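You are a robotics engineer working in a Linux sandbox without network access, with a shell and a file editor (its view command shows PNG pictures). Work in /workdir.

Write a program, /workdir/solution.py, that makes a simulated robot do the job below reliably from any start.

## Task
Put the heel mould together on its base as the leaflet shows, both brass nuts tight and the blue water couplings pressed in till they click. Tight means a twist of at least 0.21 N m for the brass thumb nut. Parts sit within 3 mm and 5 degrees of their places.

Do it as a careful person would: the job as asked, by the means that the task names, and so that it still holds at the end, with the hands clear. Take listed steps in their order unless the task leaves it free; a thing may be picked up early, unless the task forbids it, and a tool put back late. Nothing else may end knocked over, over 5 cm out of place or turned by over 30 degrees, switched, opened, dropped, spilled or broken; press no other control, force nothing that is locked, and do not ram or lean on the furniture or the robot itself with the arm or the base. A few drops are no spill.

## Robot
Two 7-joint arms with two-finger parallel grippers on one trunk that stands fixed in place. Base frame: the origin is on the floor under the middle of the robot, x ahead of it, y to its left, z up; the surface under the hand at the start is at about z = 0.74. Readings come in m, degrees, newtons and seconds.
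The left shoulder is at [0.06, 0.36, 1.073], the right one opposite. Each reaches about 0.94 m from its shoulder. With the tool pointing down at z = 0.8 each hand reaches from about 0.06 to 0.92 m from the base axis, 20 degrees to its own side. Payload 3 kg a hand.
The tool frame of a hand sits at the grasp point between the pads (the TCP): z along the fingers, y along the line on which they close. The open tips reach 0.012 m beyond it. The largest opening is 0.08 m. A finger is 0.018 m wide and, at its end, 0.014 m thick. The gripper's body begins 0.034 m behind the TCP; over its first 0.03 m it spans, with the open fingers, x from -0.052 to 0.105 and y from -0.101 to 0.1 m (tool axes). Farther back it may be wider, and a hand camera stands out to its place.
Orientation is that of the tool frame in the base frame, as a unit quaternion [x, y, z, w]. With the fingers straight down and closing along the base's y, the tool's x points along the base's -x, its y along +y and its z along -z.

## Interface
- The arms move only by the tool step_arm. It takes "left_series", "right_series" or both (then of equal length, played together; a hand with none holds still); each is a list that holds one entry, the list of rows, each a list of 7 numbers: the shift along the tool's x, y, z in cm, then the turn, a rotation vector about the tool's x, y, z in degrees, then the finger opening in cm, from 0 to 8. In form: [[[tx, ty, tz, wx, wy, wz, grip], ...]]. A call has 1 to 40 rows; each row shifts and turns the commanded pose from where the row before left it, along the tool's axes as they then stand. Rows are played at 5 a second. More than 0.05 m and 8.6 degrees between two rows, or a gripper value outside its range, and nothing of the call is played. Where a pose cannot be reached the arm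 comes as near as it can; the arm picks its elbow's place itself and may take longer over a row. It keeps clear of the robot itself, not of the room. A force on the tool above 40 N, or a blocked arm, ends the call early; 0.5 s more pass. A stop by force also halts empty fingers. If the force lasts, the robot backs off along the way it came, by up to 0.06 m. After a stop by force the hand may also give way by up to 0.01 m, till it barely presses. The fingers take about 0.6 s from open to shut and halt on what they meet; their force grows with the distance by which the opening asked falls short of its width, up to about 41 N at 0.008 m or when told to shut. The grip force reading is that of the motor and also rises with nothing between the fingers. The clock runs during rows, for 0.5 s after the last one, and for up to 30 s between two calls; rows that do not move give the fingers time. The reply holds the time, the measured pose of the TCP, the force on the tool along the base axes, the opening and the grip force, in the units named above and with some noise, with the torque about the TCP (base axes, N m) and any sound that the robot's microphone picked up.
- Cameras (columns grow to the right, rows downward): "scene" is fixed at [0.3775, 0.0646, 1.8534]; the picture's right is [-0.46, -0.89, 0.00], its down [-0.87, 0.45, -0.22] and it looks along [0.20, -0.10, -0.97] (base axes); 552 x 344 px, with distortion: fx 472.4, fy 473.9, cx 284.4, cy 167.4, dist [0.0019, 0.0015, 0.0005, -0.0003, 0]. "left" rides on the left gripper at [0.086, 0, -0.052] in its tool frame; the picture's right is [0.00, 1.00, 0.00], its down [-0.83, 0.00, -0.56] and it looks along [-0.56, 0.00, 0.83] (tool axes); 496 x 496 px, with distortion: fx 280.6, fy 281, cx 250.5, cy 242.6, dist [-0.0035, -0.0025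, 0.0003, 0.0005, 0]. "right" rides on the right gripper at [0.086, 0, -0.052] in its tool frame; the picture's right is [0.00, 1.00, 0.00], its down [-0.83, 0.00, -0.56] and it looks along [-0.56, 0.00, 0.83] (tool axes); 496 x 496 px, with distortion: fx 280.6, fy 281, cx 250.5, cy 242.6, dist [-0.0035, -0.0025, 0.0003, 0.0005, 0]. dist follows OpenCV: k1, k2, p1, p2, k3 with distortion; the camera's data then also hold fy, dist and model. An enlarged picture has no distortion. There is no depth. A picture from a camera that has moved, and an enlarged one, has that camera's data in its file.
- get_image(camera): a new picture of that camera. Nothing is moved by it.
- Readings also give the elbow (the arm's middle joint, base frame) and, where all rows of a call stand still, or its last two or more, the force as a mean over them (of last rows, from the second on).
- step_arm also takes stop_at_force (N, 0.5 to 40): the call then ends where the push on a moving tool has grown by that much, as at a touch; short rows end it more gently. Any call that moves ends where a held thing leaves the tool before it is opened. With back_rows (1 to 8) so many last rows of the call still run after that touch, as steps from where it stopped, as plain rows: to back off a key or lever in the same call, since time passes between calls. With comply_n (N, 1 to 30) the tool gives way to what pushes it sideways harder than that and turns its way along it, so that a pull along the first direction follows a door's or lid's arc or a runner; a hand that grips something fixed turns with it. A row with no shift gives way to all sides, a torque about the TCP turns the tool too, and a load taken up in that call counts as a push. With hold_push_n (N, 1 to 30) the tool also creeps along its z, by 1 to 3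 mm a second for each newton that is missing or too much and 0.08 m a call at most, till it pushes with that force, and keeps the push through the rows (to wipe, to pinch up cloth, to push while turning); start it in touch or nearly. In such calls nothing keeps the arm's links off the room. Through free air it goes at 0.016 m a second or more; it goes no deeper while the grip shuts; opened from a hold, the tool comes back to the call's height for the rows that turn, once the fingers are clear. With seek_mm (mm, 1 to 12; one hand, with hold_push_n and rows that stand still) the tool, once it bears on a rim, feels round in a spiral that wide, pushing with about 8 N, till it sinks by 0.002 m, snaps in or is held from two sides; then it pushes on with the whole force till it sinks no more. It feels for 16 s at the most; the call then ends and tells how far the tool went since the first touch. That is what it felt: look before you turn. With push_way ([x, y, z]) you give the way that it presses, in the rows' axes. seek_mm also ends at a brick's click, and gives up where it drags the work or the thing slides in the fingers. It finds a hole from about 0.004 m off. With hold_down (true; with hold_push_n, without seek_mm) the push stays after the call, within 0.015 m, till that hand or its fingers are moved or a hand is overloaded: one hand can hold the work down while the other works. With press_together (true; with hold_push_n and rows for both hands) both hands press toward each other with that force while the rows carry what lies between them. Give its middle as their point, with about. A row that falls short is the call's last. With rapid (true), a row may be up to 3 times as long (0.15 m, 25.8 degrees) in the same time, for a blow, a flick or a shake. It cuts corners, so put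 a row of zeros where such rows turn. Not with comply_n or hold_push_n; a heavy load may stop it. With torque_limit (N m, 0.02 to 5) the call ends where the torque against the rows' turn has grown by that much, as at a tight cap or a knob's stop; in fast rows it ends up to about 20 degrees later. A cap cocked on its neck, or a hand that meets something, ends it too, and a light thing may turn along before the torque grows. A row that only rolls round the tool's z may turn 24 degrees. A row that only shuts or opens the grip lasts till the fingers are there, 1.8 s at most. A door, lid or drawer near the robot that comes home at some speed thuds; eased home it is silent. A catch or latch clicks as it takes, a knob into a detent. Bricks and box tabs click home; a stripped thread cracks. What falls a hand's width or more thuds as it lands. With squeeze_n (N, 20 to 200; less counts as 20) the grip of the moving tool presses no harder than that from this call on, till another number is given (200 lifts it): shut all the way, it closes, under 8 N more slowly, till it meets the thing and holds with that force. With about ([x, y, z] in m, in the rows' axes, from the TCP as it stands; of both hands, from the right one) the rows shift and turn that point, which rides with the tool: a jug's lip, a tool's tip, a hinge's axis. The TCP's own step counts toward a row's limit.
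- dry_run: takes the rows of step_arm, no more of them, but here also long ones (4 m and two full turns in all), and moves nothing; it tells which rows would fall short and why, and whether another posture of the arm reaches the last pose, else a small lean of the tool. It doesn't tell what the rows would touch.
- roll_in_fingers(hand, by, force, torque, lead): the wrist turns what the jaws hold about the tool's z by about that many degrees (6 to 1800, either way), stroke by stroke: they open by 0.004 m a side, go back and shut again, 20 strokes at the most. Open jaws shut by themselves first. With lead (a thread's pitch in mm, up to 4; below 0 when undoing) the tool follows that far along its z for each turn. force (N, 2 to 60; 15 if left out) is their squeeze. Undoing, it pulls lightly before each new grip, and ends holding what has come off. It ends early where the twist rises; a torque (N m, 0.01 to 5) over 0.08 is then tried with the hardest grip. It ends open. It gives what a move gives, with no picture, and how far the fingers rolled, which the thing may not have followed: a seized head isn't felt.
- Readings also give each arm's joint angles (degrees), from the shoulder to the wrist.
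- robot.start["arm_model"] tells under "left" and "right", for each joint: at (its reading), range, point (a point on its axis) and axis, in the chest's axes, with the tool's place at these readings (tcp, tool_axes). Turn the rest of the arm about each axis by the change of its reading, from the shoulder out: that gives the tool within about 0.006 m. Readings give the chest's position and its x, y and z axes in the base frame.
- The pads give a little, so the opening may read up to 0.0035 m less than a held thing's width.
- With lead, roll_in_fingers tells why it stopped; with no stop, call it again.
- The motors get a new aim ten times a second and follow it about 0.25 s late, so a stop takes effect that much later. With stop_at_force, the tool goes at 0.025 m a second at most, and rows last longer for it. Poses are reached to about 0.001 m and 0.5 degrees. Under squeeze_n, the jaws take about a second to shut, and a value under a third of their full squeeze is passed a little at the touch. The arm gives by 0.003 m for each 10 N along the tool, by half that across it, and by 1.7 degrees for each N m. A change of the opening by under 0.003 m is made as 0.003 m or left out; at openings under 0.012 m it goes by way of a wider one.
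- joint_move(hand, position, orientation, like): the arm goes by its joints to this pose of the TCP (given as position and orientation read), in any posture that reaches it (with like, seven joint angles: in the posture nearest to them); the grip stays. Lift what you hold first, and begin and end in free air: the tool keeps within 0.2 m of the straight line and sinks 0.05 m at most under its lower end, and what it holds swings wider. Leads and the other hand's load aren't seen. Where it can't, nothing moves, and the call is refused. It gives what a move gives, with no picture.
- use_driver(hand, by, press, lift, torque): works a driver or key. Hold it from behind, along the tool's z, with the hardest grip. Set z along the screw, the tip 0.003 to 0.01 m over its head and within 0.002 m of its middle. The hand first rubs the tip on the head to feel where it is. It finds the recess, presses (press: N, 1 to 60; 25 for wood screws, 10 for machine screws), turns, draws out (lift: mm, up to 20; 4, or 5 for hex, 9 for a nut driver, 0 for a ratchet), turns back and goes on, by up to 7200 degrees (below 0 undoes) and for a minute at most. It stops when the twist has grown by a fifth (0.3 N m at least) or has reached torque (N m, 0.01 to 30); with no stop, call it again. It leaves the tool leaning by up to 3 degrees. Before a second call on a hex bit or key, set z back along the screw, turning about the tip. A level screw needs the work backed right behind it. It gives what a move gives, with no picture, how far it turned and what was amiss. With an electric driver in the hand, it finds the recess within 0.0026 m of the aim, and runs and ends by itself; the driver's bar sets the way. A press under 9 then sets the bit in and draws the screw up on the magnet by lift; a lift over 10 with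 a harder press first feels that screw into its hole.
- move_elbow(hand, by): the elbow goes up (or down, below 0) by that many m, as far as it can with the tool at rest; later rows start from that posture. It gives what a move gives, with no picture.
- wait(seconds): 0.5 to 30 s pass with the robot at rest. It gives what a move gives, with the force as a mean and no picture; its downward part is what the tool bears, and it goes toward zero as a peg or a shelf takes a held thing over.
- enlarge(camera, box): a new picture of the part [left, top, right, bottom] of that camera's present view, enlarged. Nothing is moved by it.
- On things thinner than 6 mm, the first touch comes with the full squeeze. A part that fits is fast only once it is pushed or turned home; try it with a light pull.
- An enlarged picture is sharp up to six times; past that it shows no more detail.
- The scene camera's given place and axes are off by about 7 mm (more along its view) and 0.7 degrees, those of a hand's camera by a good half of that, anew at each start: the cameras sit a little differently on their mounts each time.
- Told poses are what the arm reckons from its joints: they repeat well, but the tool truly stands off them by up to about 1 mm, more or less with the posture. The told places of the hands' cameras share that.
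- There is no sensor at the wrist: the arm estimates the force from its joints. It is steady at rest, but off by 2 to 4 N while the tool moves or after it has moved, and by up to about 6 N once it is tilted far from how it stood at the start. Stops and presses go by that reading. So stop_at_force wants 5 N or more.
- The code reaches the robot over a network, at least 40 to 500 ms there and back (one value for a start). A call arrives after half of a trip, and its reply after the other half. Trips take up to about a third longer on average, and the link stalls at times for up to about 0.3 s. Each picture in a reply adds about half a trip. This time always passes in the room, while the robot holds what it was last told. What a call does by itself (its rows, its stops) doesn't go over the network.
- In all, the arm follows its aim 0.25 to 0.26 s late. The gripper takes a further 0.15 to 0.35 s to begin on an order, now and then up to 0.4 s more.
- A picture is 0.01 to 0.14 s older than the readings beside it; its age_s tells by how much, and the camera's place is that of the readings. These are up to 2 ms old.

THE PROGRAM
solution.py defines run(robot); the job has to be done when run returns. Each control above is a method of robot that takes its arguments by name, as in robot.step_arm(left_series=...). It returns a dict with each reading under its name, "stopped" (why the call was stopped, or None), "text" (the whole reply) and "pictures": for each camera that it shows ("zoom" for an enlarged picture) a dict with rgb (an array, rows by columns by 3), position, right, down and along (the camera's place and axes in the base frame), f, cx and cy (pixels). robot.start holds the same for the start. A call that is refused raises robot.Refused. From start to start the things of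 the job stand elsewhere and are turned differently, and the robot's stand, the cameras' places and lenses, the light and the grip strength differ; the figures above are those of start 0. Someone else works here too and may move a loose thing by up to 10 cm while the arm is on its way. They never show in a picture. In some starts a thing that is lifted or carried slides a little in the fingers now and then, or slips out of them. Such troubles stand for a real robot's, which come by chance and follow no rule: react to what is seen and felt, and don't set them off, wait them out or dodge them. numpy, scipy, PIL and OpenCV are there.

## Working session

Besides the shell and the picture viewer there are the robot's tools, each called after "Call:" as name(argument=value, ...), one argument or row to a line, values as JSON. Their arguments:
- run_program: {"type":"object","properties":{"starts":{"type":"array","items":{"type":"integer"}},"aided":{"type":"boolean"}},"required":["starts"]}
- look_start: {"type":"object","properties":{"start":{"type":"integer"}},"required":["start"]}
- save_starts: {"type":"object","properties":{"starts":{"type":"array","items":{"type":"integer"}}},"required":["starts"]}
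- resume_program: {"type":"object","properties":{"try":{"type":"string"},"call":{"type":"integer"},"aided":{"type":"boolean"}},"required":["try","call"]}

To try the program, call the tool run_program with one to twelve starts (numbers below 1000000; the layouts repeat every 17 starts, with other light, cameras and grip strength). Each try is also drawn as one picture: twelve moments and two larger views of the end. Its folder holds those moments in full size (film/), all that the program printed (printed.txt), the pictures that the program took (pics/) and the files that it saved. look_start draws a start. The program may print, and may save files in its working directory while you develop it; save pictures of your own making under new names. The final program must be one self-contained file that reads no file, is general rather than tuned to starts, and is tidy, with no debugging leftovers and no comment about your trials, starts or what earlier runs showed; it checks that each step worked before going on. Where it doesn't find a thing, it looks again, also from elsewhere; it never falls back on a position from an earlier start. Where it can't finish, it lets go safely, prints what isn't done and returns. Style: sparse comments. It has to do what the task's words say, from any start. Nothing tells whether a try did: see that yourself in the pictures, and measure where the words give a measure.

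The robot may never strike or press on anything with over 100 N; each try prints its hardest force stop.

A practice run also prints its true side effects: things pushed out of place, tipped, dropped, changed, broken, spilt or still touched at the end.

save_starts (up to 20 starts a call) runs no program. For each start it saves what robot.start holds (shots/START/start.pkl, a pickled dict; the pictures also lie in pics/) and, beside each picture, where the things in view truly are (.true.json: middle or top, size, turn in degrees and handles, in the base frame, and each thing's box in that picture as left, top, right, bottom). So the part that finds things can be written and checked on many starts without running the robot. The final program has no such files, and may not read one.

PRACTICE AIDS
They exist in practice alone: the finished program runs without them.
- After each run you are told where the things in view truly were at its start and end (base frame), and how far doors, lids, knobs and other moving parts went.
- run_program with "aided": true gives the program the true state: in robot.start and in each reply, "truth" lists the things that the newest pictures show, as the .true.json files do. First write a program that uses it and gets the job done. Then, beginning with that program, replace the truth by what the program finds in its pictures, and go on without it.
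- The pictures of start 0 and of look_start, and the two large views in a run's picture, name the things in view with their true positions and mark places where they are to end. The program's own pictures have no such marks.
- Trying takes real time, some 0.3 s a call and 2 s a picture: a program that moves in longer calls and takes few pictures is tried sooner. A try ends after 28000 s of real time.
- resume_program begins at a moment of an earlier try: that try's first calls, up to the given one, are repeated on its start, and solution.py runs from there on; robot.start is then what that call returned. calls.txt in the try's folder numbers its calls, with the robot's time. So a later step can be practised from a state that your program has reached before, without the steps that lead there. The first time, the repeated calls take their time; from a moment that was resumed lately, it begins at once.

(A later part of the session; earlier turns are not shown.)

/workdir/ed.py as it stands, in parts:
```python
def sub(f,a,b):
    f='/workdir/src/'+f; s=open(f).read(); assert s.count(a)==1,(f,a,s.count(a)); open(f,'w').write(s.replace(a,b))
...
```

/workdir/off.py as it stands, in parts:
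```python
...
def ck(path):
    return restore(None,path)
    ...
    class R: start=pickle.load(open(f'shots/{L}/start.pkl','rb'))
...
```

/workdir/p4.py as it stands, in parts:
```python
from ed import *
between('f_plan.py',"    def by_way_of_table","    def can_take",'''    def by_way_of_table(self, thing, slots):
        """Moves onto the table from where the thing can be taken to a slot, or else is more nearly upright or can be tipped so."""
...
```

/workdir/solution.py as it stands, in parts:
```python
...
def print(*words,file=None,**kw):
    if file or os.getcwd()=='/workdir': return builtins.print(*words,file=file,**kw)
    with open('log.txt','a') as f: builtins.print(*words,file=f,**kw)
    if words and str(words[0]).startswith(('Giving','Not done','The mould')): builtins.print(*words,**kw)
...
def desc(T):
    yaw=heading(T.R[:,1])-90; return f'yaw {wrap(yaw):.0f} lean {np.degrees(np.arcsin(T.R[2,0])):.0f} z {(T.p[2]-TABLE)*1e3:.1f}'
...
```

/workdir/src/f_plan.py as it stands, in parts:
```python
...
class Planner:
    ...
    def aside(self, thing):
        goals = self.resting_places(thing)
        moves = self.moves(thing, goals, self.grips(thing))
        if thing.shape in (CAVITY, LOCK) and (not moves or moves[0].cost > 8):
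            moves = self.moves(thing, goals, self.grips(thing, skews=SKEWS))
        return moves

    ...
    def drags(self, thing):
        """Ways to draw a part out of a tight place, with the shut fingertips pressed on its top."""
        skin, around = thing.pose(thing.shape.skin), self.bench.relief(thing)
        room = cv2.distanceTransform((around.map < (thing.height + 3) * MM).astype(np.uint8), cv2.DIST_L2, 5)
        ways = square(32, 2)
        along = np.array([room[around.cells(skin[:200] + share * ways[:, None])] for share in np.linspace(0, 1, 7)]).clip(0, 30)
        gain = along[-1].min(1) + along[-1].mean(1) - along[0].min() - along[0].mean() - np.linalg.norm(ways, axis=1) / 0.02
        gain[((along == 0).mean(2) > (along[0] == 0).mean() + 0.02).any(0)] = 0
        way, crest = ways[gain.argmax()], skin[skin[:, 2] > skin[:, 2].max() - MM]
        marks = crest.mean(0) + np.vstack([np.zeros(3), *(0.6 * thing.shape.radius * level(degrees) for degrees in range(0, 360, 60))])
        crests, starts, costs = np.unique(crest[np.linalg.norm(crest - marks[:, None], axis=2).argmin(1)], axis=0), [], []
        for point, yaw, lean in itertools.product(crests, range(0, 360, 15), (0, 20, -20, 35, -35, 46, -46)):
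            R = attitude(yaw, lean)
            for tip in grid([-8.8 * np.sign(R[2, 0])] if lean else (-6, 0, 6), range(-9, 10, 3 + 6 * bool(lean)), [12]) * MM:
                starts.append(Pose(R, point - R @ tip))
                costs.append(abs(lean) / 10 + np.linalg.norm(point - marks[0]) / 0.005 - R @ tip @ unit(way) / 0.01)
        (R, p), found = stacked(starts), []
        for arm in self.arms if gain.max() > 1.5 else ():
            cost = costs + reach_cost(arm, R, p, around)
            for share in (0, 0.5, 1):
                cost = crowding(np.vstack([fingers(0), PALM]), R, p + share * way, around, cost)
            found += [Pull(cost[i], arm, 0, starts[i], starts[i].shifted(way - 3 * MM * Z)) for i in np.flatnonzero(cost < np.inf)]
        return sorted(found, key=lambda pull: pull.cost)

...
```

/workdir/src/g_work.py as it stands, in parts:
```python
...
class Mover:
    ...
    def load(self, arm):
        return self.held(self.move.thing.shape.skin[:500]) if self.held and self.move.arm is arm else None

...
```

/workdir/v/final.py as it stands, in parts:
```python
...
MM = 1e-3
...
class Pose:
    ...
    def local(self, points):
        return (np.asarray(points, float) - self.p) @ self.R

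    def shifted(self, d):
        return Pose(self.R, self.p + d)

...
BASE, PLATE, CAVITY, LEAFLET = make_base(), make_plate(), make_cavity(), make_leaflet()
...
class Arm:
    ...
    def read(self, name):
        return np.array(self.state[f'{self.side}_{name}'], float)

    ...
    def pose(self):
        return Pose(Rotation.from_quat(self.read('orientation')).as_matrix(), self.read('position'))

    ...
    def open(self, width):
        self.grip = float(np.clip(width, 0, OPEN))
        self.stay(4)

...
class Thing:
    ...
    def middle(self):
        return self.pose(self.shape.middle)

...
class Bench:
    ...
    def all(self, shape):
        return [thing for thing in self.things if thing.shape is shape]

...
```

```bash
cd /workdir; cat > /tmp/e.py <<'E'
from ed import *
sub('f_plan.py','''        gain[((along == 0)''','''        if thing.shape is PLATE:
            base = self.bench.base.pose
            gain += 2 * np.sign(base.local(thing.middle)[0]) * ways @ base.R[:, 0] / MM
        gain[((along == 0)''')
sub('f_plan.py','''with the shut fingertips pressed on its top."""''','''with the shut fingertips pressed on its top; the plate also away from the mould."""''')
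E
PYTHONPATH=. python3 /tmp/e.py; timeout 150 python3 - <<'E'
exec(open('off.py').read())
job=ck('060_start99/ck_1073.8.pkl'); p=job.bench.all(PLATE)[0]
for i in range(3):
    m=job.planner.aside(p); print(p.middle.round(3),'moves',len(m))
    if m: break
    d=job.planner.drags(p); way=d[0].end.p-d[0].start.p; print(way.round(3),desc(d[0].start)); p.pose=p.pose.shifted(0.8*way*(1,1,0))
E
python3 final.py; cp solution.py v/final_c.py; python3 unused.py solution.py; awk 'length>140' solution.py | wc -l; grep -c -E "note\(|shot\(|open\('" solution.py
```

```text
[0.54  0.008 0.747] moves 0
[-0.032  0.    -0.003] yaw 0 lean 0 z 27.5
[0.515 0.008 0.747] moves 106
unused def run
unused local scan total
0
0
```

Call:
run_program(
  starts=[119,120,121,122],
)

```text
start 119: the program ran to its end; ended at 1716 s after 821 calls; force stops 0; side effects: none; picture: runs/061_start119/film.png
truly, at the start (base frame, m): mould cover plate middle [0.778, 0.012, 0.748], turned -87.0 degrees; core pin middle [0.53, 0.297, 0.758], turned -72.0 degrees; cavity block middle [0.441, 0.255, 0.766], turned -45.0 degrees; cavity block middle [0.607, 0.206, 0.766], turned 114.0 degrees; brass locking block middle [0.701, 0.085, 0.761], turned 149.0 degrees; seat core middle [0.526, -0.12, 0.748], turned -84.0 degrees; guide pillar middle [0.762, 0.305, 0.792], turned -80.0 degrees; copper sprue bush middle [0.545, 0.106, 0.756], turned 67.0 degrees; core pin middle [0.717, -0.061, 0.758], turned -55.0 degrees; cavity block middle [0.55, -0.224, 0.766], turned -36.0 degrees; cavity block middle [0.499, -0.319, 0.766], turned -139.0 degrees; brass locking block middle [0.701, -0.193, 0.761], turned 58.0 degrees; seat core middle [0.465, -0.203, 0.748], turned 34.0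 degrees; guide pillar middle [0.765, -0.275, 0.792], turned -90.0 degrees; copper sprue bush middle [0.803, -0.337, 0.756], turned 126.0 degrees; brass thumb nut middle [0.418, 0.126, 0.749], turned -39.0 degrees
truly, at the end (base frame, m): mould cover plate middle [0.635, 0.006, 0.831], turned -90.0 degrees; core pin middle [0.635, 0.038, 0.764], turned -72.0 degrees; cavity block middle [0.635, 0.023, 0.786], turned -90.0 degrees; cavity block middle [0.635, -0.012, 0.786], turned 90.0 degrees; brass locking block middle [0.635, -0.063, 0.781], turned 90.0 degrees; guide pillar middle [0.635, 0.101, 0.794], turned 93.0 degrees; copper sprue bush middle [0.635, 0.038, 0.832], turned 7.0 degrees; core pin middle [0.635, -0.027, 0.764], turned -53.0 degrees; cavity block middle [0.635, -0.041, 0.786], turned -90.0 degrees; guide pillar middle [0.635, -0.091, 0.794], turned -178.0 degrees; copper sprue bush middle [0.635, -0.026, 0.832], turned 95.0 degrees; brass thumb nut middle [0.635, -0.123, 0.845], turned -45.0 degrees; water coupling middle [0.635, -0.058, 0.846], turned -118.0 degrees; brass thumb nut middle [0.635, 0.133, 0.845], turned 15.0 degrees; left grey sandal sole middle [0.619, -0.537, 0.763], turned -178.0 degrees; left beige sandal sole middle [0.619, -0.431, 0.763], turned 179.0 degrees
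Retrying: the cavity block is not where it was
Retrying: the cavity block slipped out
The mould is assembled.

start 120: the program ran to its end; ended at 3866 s after 1893 calls; force stops 0; side effects: none; picture: runs/061_start120/film.png
truly, at the start (base frame, m): mould cover plate middle [0.826, 0.101, 0.748], turned -90.0 degrees; core pin middle [0.575, 0.068, 0.758], turned -100.0 degrees; cavity block middle [0.489, 0.31, 0.766], turned -134.0 degrees; cavity block middle [0.775, 0.305, 0.766], turned 63.0 degrees; brass locking block middle [0.5, 0.233, 0.761], turned -124.0 degrees; seat core middle [0.602, 0.322, 0.748], turned -170.0 degrees; guide pillar middle [0.807, 0.419, 0.792], turned -74.0 degrees; copper sprue bush middle [0.751, 0.193, 0.756], turned -45.0 degrees; core pin middle [0.473, 0.046, 0.758], turned 115.0 degrees; cavity block middle [0.47, -0.025, 0.766], turned 83.0 degrees; cavity block middle [0.903, -0.254, 0.766], turned 97.0 degrees; brass locking block middle [0.608, 0.019, 0.761], turned 119.0 degrees; seat core middle [0.601, -0.102, 0.748], turned -89.0 degrees; guide pillar middle [0.826, -0.116, 0.792], turned -103.0 degrees; copper sprue bush middle [0.563, -0.246, 0.756], turned 158.0 degrees; brass thumb nut middle [0.585, 0.219, 0.749], turned 100.0 degrees
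truly, at the end (base frame, m): mould cover plate middle [0.686, 0.105, 0.831], turned -90.0 degrees; core pin middle [0.685, 0.138, 0.764], turned -99.0 degrees; cavity block middle [0.685, 0.123, 0.786], turned -90.0 degrees; cavity block middle [0.685, 0.088, 0.786], turned 90.0 degrees; brass locking block middle [0.685, 0.173, 0.781], turned -90.0 degrees; seat core middle [0.685, 0.137, 0.815], turned -170.0 degrees; guide pillar middle [0.685, 0.201, 0.794], turned 105.0 degrees; copper sprue bush middle [0.686, 0.073, 0.832], turned 118.0 degrees; core pin middle [0.685, 0.073, 0.764], turned 115.0 degrees; cavity block middle [0.685, 0.152, 0.786], turned 90.0 degrees; cavity block middle [0.685, 0.058, 0.786], turned -90.0 degrees; brass locking block middle [0.685, 0.037, 0.781], turned 90.0 degrees; guide pillar middle [0.685, 0.009, 0.794], turned 11.0 degrees; brass thumb nut middle [0.685, 0.233, 0.845], turned 137.0 degrees; water coupling middle [0.746, 0.096, 0.749], turned 1.0 degrees; water coupling middle [0.686, 0.169, 0.846], turned 49.0 degrees
 out of reach
Retrying: the water coupling is out of reach
Retrying: the water coupling is out of reach
Retrying: the water coupling is out of reach
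Retrying: the water coupling is out of reach
Retrying: the water coupling is out of reach
Retrying: the water coupling is out of reach
Retrying: the water coupling is not where it was
Retrying: the water coupling is not where it was
Retrying: the water coupling is out of reach
Retrying: the water coupling is out of reach
Retrying: the water coupling is out of reach
Retrying: the water coupling is out of reach
Retrying: the water coupling is not where it was
Retrying: the water coupling is out of reach
Retrying: the water coupling is out of reach
Retrying: the water coupling is out of reach
Retrying: the water coupling is out of reach
Retrying: the water coupling is not where it was
Retrying: the water coupling is out of reach
Retrying: the water coupling is out of reach
Retrying: the water coupling is out of reach
Retrying: the water coupling is out of reach
Retrying: the water coupling is out of reach
Retrying: the water coupling is out of reach
Retrying: the water coupling is not where it was
Retrying: the water coupling is out of reach
Retrying: the water coupling is out of reach
Retrying: the water coupling is out of reach
Retrying: the water coupling is out of reach
Retrying: the water coupling is out of reach
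Retrying: the water coupling is out of reach
Retrying: the water coupling is out of reach
Retrying: the water coupling is out of reach
Retrying: the water coupling is out of reach
Retrying: the water coupling is out of reach
Retrying: the water coupling is out of reach
Retrying: the water coupling is out of reach
Retrying: the water coupling is not where it was
Retrying: the water coupling is out of reach
Retrying: the water coupling is not where it was
Retrying: the water coupling is out of reach
Retrying: the water coupling is out of reach
Retrying: the water coupling is out of reach
Retrying: the water coupling is not where it was
Retrying: the water coupling is out of reach
Retrying: the water coupling is out of reach
Retrying: the water coupling is not where it was
Retrying: the water coupling is out of reach
Retrying: the water coupling is out of reach
Retrying: the water coupling is not where it was
Retrying: the water coupling is out of reach
Retrying: the water coupling is out of reach
Retrying: the water coupling is out of reach
Giving up: too many tries
Not done: water coupling at -64 mm

start 121: the program ran to its end; ended at 2209 s after 932 calls; force stops 1, the hardest at 40 N; side effects: none; picture: runs/061_start121/film.png
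truly, at the start (base frame, m): mould cover plate middle [0.878, 0.085, 0.748], turned -88.0 degrees; core pin middle [0.669, 0.162, 0.758], turned 47.0 degrees; cavity block middle [0.586, 0.297, 0.766], turned 51.0 degrees; cavity block middle [0.743, 0.307, 0.766], turned 34.0 degrees; brass locking block middle [0.821, 0.298, 0.761], turned 54.0 degrees; seat core middle [0.67, 0.379, 0.748], turned 97.0 degrees; guide pillar middle [0.865, 0.385, 0.792], turned -90.0 degrees; copper sprue bush middle [0.925, 0.409, 0.756], turned 84.0 degrees; core pin middle [0.806, 0.078, 0.758], turned 137.0 degrees; cavity block middle [0.522, -0.098, 0.766], turned 168.0 degrees; cavity block middle [0.624, -0.035, 0.766], turned -88.0 degrees; brass locking block middle [0.599, 0.085, 0.761], turned 48.0 degrees; seat core middle [0.61, -0.114, 0.748], turned -93.0 degrees; guide pillar middle [0.878, -0.225, 0.792], turned -103.0 degrees; copper sprue bush middle [0.809, -0.112, 0.756], turned -163.0 degrees; brass thumb nut middle [0.797, 0.448, 0.749], turned -170.0 degrees
truly, at the end (base frame, m): mould cover plate middle [0.735, 0.105, 0.831], turned -90.0 degrees; core pin middle [0.735, 0.073, 0.764], turned -70.0 degrees; cavity block middle [0.735, 0.123, 0.786], turned -90.0 degrees; cavity block middle [0.735, 0.087, 0.786], turned 90.0 degrees; brass locking block middle [0.735, 0.174, 0.781], turned -90.0 degrees; seat core middle [0.735, 0.137, 0.815], turned 158.0 degrees; guide pillar middle [0.735, 0.201, 0.794], turned -53.0 degrees; copper sprue bush middle [0.735, 0.137, 0.832], turned -68.0 degrees; core pin middle [0.735, 0.137, 0.764], turned 166.0 degrees; cavity block middle [0.735, 0.058, 0.786], turned -90.0 degrees; cavity block middle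 [0.735, 0.152, 0.786], turned 90.0 degrees; brass locking block middle [0.735, 0.037, 0.781], turned 90.0 degrees; seat core middle [0.735, 0.072, 0.815], turned -92.0 degrees; guide pillar middle [0.735, 0.009, 0.794], turned -22.0 degrees; copper sprue bush middle [0.735, 0.073, 0.832], turned -164.0 degrees; brass thumb nut middle [0.735, 0.233, 0.845], turned 117.0 degrees
Retrying: the core pin slipped out
Retrying: the core pin slipped out
Retrying: the guide pillar slipped out
Retrying: the guide pillar slipped out
The mould is assembled.

start 122: the program ran to its end; ended at 1671 s after 713 calls; force stops 0; side effects: none; picture: runs/061_start122/film.png
truly, at the start (base frame, m): mould cover plate middle [0.815, 0.008, 0.748], turned -93.0 degrees; core pin middle [0.561, -0.031, 0.758], turned -137.0 degrees; cavity block middle [0.425, 0.291, 0.766], turned -131.0 degrees; cavity block middle [0.573, 0.119, 0.766], turned -79.0 degrees; brass locking block middle [0.47, 0.126, 0.761], turned 15.0 degrees; seat core middle [0.579, 0.037, 0.748], turned 137.0 degrees; guide pillar middle [0.876, 0.312, 0.792], turned -69.0 degrees; copper sprue bush middle [0.789, 0.21, 0.756], turned 166.0 degrees; core pin middle [0.608, -0.06, 0.758], turned 156.0 degrees; cavity block middle [0.478, -0.019, 0.766], turned -145.0 degrees; cavity block middle [0.58, -0.195, 0.766], turned 133.0 degrees; brass locking block middle [0.749, -0.065, 0.761], turned 14.0 degrees; seat core middle [0.547, -0.096, 0.748], turned 167.0 degrees; guide pillar middle [0.835, -0.255, 0.792], turned -87.0 degrees; copper sprue bush middle [0.841, -0.348, 0.756], turned 107.0 degrees; brass thumb nut middle [0.462, -0.189, 0.749], turned 135.0 degrees
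truly, at the end (base frame, m): mould cover plate middle [0.685, 0.006, 0.831], turned 90.0 degrees; core pin middle [0.685, 0.038, 0.764], turned -138.0 degrees; cavity block middle [0.685, 0.052, 0.786], turned 90.0 degrees; cavity block middle [0.685, -0.041, 0.786], turned -90.0 degrees; brass locking block middle [0.685, 0.074, 0.781], turned 90.0 degrees; seat core middle [0.685, 0.038, 0.815], turned 135.0 degrees; guide pillar middle [0.685, 0.101, 0.794], turned -150.0 degrees; copper sprue bush middle [0.685, 0.038, 0.832], turned -165.0 degrees; core pin middle [0.685, -0.027, 0.764], turned 157.0 degrees; cavity block middle [0.685, 0.023, 0.786], turned -90.0 degrees; cavity block middle [0.685, -0.012, 0.786], turned 90.0 degrees; brass locking block middle [0.685, -0.063, 0.781], turned -90.0 degrees; seat core middle [0.685, -0.027, 0.815], turned 18.0 degrees; guide pillar middle [0.685, -0.091, 0.794], turned -60.0 degrees; copper sprue bush middle [0.685, -0.027, 0.832], turned 92.0 degrees; brass thumb nut middle [0.685, 0.133, 0.845], turned 148.0 degrees
The mould is assembled.
```

```bash
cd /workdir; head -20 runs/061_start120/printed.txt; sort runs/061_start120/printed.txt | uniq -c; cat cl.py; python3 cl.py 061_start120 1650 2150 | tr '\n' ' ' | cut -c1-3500
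```

```text
Retrying: the water coupling is not where it was
Retrying: the water coupling is out of reach
Retrying: the water coupling is out of reach
Retrying: the water coupling is out of reach
Retrying: the water coupling is out of reach
Retrying: the water coupling is out of reach
Retrying: the water coupling is out of reach
Retrying: the water coupling is not where it was
Retrying: the water coupling is out of reach
Retrying: the water coupling is out of reach
Retrying: the water coupling is out of reach
Retrying: the water coupling is out of reach
Retrying: the water coupling is out of reach
Retrying: the water coupling is out of reach
Retrying: the water coupling is out of reach
Retrying: the water coupling is out of reach
Retrying: the water coupling is out of reach
Retrying: the water coupling is not where it was
Retrying: the water coupling is out of reach
Retrying: the water coupling is not where it was
      1 Giving up: too many tries
      1 Not done: water coupling at -64 mm
     14 Retrying: the water coupling is not where it was
     74 Retrying: the water coupling is out of reach
import sys,json,glob,os
tr=sys.argv[1]; a,b=map(float,sys.argv[2:4])
L=[l.split() for l in open(f'runs/{tr}/calls.txt')]
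ns=sorted(int(os.path.basename(f).split('_')[0]) for f in glob.glob(f'runs/{tr}/pics/*_zoom.png')); k=0
out='';last=0
for l in L:
    n,t,c=int(l[0]),float(l[1]),l[3]; d=t-last; last=t; s=''
    if c=='enlarge':
        p=json.load(open(f'runs/{tr}/pics/{ns[k]:03d}_zoom.json')); s=f"\n#{n} {t:.0f}s pic{ns[k]} "; k+=1
    elif c=='dry_run': s='d '
    else: s=f"{'' if c=='step_arm' else c[0].upper()}{d:.1f}{'!'+' '.join(l[4:]) if l[4:] else ''} "
    if a<t<b: out+=s
print(out)
4.4  #726 1651s pic785 d 4.7 d d 2.3  #732 1660s pic791 d 7.1  #735 1668s pic794 d 4.5  #738 1673s pic797 d 4.6 d d 2.3  #744 1682s pic803 d 7.0  #747 1690s pic806 d 4.5  #750 1695s pic809 d 4.6 d d 2.3  #756 1704s pic815 d 7.0  #759 1712s pic818 d 4.5  #762 1717s pic822 d 4.7 d d 2.3  #768 1726s pic828 d 4.2  #771 1731s pic831 d 5.3 M1.1  #775 1738s pic835 d 8.3  #778 1747s pic838 d 8.3  #781 1756s pic841 d 6.7  #784 1763s pic844 d 2.5  #787 1766s pic847 d 6.6  #790 1773s pic850 d 4.1  #793 1779s pic853 d 7.1  #796 1787s pic856 d 4.5  #799 1792s pic859 d 4.7 d d 2.3  #805 1801s pic865 d 7.1  #808 1808s pic869 d 4.4  #811 1813s pic872 d 4.7 d d 2.3  #817 1822s pic878 d 7.1  #820 1830s pic881 d 4.5  #823 1835s pic884 d 4.6 d d 2.3  #829 1844s pic890 d 7.2  #832 1852s pic893 d 4.5  #835 1857s pic896 d 4.6 d d 2.2  #841 1866s pic902 d 7.0  #844 1873s pic905 d 4.5  #847 1878s pic908 d 4.7 d d 2.2  #853 1887s pic914 d 7.1  #856 1895s pic917 d 4.5  #859 1900s pic920 d 4.7 d d 2.3  #865 1909s pic927 d 7.0  #868 1916s pic930 d 4.5  #871 1922s pic933 d 4.6 d d 2.3  #877 1930s pic939 d 7.1  #880 1938s pic942 d 4.5  #883 1943s pic945 d 4.7 d d 2.3  #889 1952s pic951 d 7.1  #892 1960s pic954 d 4.5  #895 1965s pic957 d 4.7 d d 2.3  #901 1974s pic963 d 4.2  #904 1979s pic966 d 5.3 M1.3  #908 1986s pic970 d 8.2  #911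 1995s pic973 d 8.3  #914 2004s pic976 d 6.6  #917 2011s pic980 d 2.6  #920 2014s pic983 d 6.7  #923 2021s pic986 d 4.1  #926 2027s pic989 d 7.1  #929 2035s pic992 d 4.5  #932 2040s pic995 d 4.7 d d 2.3  #938 2049s pic1001 d 4.3  #941 2054s pic1004 d 5.2  #944 2059s pic1007 d 8.3  #947 2068s pic1010 d 8.3  #950 2077s pic1013 d 6.7  #953 2084s pic1016 d 2.4  #956 2088s pic1019 d 6.7  #959 2095s pic1022 d 4.0  #962 2100s pic1025 d 6.9  #965 2108s pic1028 d 4.5  #968 2113s pic1031 d 4.7 d d 2.3  #974 2122s pic1038 d 7.1  #977 2130s pic1041 d 4.5  #980 2134s pic1044 d 4.7 d d 2.3  #986 2143s pic1050 d  
```

View /workdir/runs/061_start120/film.png

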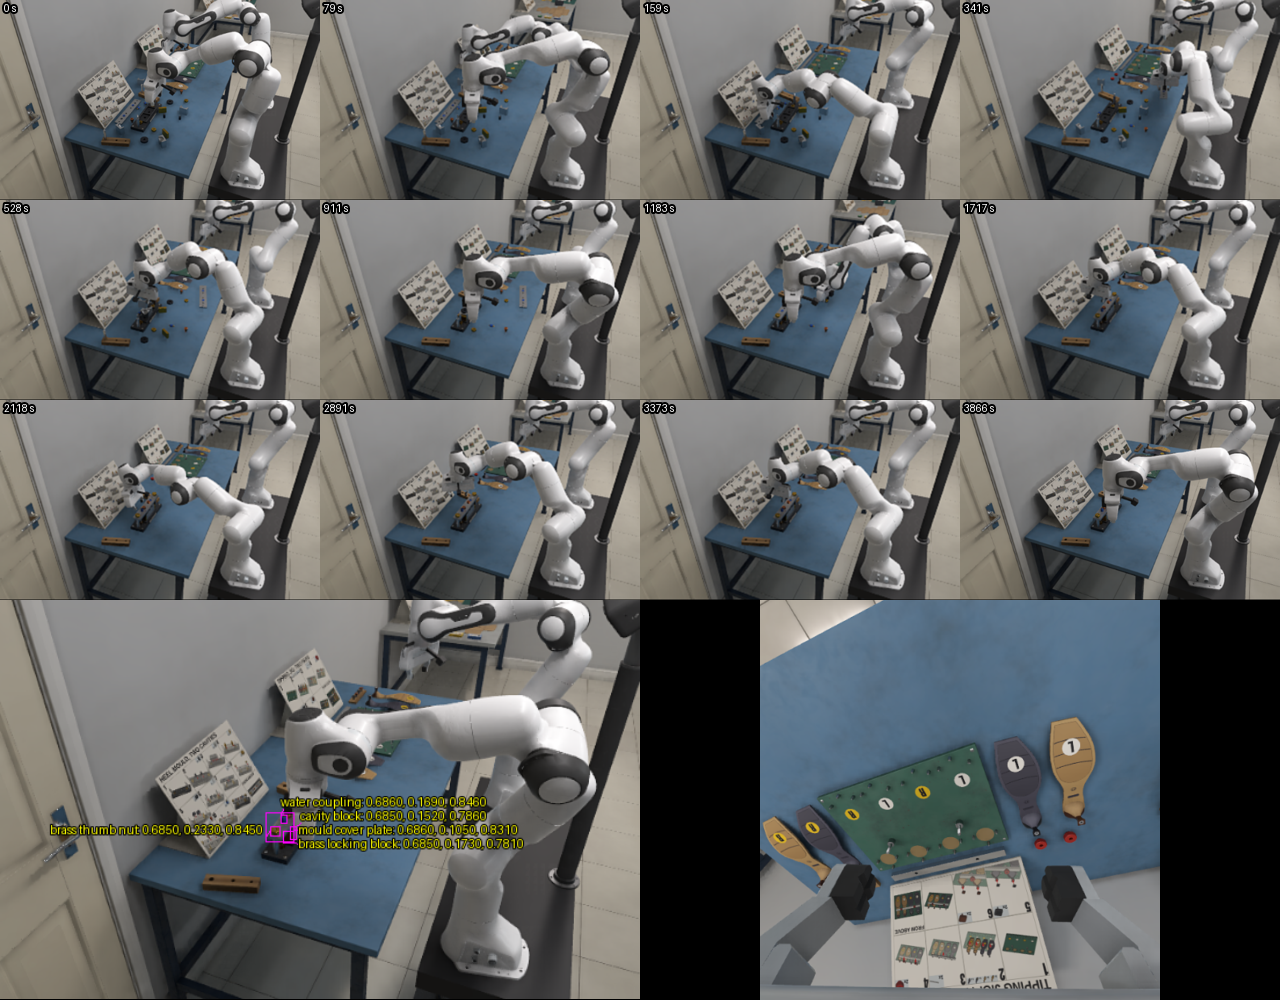

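```bash
cd /workdir; python3 cl.py 061_start120 100 420 | tr '\n' ' ' | cut -c1-2500; echo; python3 - <<'E'
import json,glob
for f in glob.glob('shots/1/pics/*.true.json'):
    for x in json.load(open(f))['things']:
        if 'coupling' in x['name']: print(x['centre'])
from PIL import Image
fs=['785','791','794','797','803','835']
W=Image.new('RGB',(496*3,496*2))
for i,f in enumerate(fs): W.paste(Image.open(f'runs/061_start120/pics/{f}_zoom.png').convert('RGB').rotate(180),((i%3)*496,(i//3)*496))
W.save('v/a.png')
for f in fs:
    p=json.load(open(f'runs/061_start120/pics/{f}_zoom.json')); print(f,p['position'],p['along'],p['right'])
E
grep -E "^==|Retrying|^found water" runs/058_start86/log.txt | head -12 | cut -c1-170
```

```text
4.4 M1.1  #88 104s pic104  #89 105s pic105 d 7.1 d 4.9 M1.2  #95 148s pic113 d 1.4 2.7 1.9 1.9 2.2 d 4.3  #104 164s pic124 1.8 4.9 1.7 1.7 0.8 2.1  #111 177s pic132 d 4.5 d 6.5 M1.1  #117 190s pic139 d 1.5 3.1 1.9 1.8 2.3 d 6.5  #126 208s pic150 1.8 4.9 2.3 1.9 0.9 2.2  #133 223s pic158 d 5.7 d 7.7 M1.1  #139 239s pic165 d 2.5  #142 242s pic168 d 5.2  #145 248s pic171 d 5.7  #148 256s pic175 d 1.5 2.9 1.9 3.7 2.7 d 2.8  #157 272s pic185 d 5.3  #160 278s pic188 d 2.9  #163 289s pic192 d 5.3 M1.3  #167 296s pic196 d 7.5 M1.4  #171 306s pic201 d 2.3  #174 308s pic204 d 4.4  #177 314s pic207 d 4.5  #180 318s pic210 d 4.5  #183 325s pic214 d 1.5 2.9 1.6 1.9 2.3 d 5.5  #192 341s pic224 1.8 4.9 1.9 1.7 0.8 1.9  #199 354s pic231 d 3.9  #202 362s pic235 d 2.3 2.9 1.8 1.8 2.3 d 2.9  #211 377s pic244 1.8  #213 379s pic246 1.4 1.7 3.1 1.7 1.8 0.9 2.3  #221 392s pic255 d 3.3  #224 397s pic258 d 1.5 2.6 1.9 1.9 2.2 d 3.3  #233 411s pic268 1.8  #235 413s pic270 1.4 1.7 2.5  

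785 [0.747, 0.211, 0.9469] [-0.0004, -0.5043, -0.8635] [1.0, -0.0028, 0.0012]
791 [0.6787, 0.1075, 0.9099] [0.2452, 0.0007, -0.9695] [0.0013, 1.0, 0.001]
794 [0.8328, 0.0961, 0.8948] [-0.5034, 0.0008, -0.8641] [0.0027, -1.0, -0.0024]
797 [0.7466, 0.2113, 0.9471] [0.0032, -0.4984, -0.8669] [1.0, 0.0024, 0.0023]
803 [0.6786, 0.1071, 0.9097] [0.2479, 0.0032, -0.9688] [0.0009, 1.0, 0.0035]
835 [0.678, -0.0224, 0.9929] [0.2506, 0.4361, -0.8642] [-0.8665, 0.4993, 0.0008]
found water coupling [ 0.7586 -0.022   0.7486] 89 0.74 0.94 7.69 0.0 0
found water coupling [0.7798 0.0422 0.7487] 89 0.68 0.91 6.76 0.0 0
== sprue bush [0.751 0.194 0.756] to [ 0.392 -0.12   0.74 ] left 1.82 yaw -180 lean 0 z 32.0 > yaw 0 lean 0 z 32.0 clock 120.9
== water coupling [ 0.759 -0.022  0.749] to [0.379 0.15  0.749] right 2.64 yaw 151 lean 0 z 18.4 > yaw 1 lean 0 z 18.4 clock 203.4
== water coupling [0.78  0.042 0.749] to [0.503 0.15  0.749] left 2.55 yaw 172 lean 8 z 17.9 > yaw -23 lean 8 z 17.9 clock 256.6
Retrying: the water coupling is not where it was
== pull cover plate [0.826 0.102 0.748] left 0.08 yaw -180 lean 25 z 17.6 [-51.  -0.   0.]
found water coupling [0.7465 0.1079 0.747 ] 89 0.7 0.89 6.66 0.0 0
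== cover plate [0.588 0.141 0.768] to [0.444 0.102 0.756] left 7.13 yaw -71 lean 0 z 35.8 > yaw 19 lean 10 z 15.5 clock 446.8
== cover plate [ 0.394 -0.262  0.748] to [0.496 0.134 0.74 ] right 4.92 yaw 124 lean 0 z 15.0 > yaw 34 lean 0 z 15.0 clock 537.7
```

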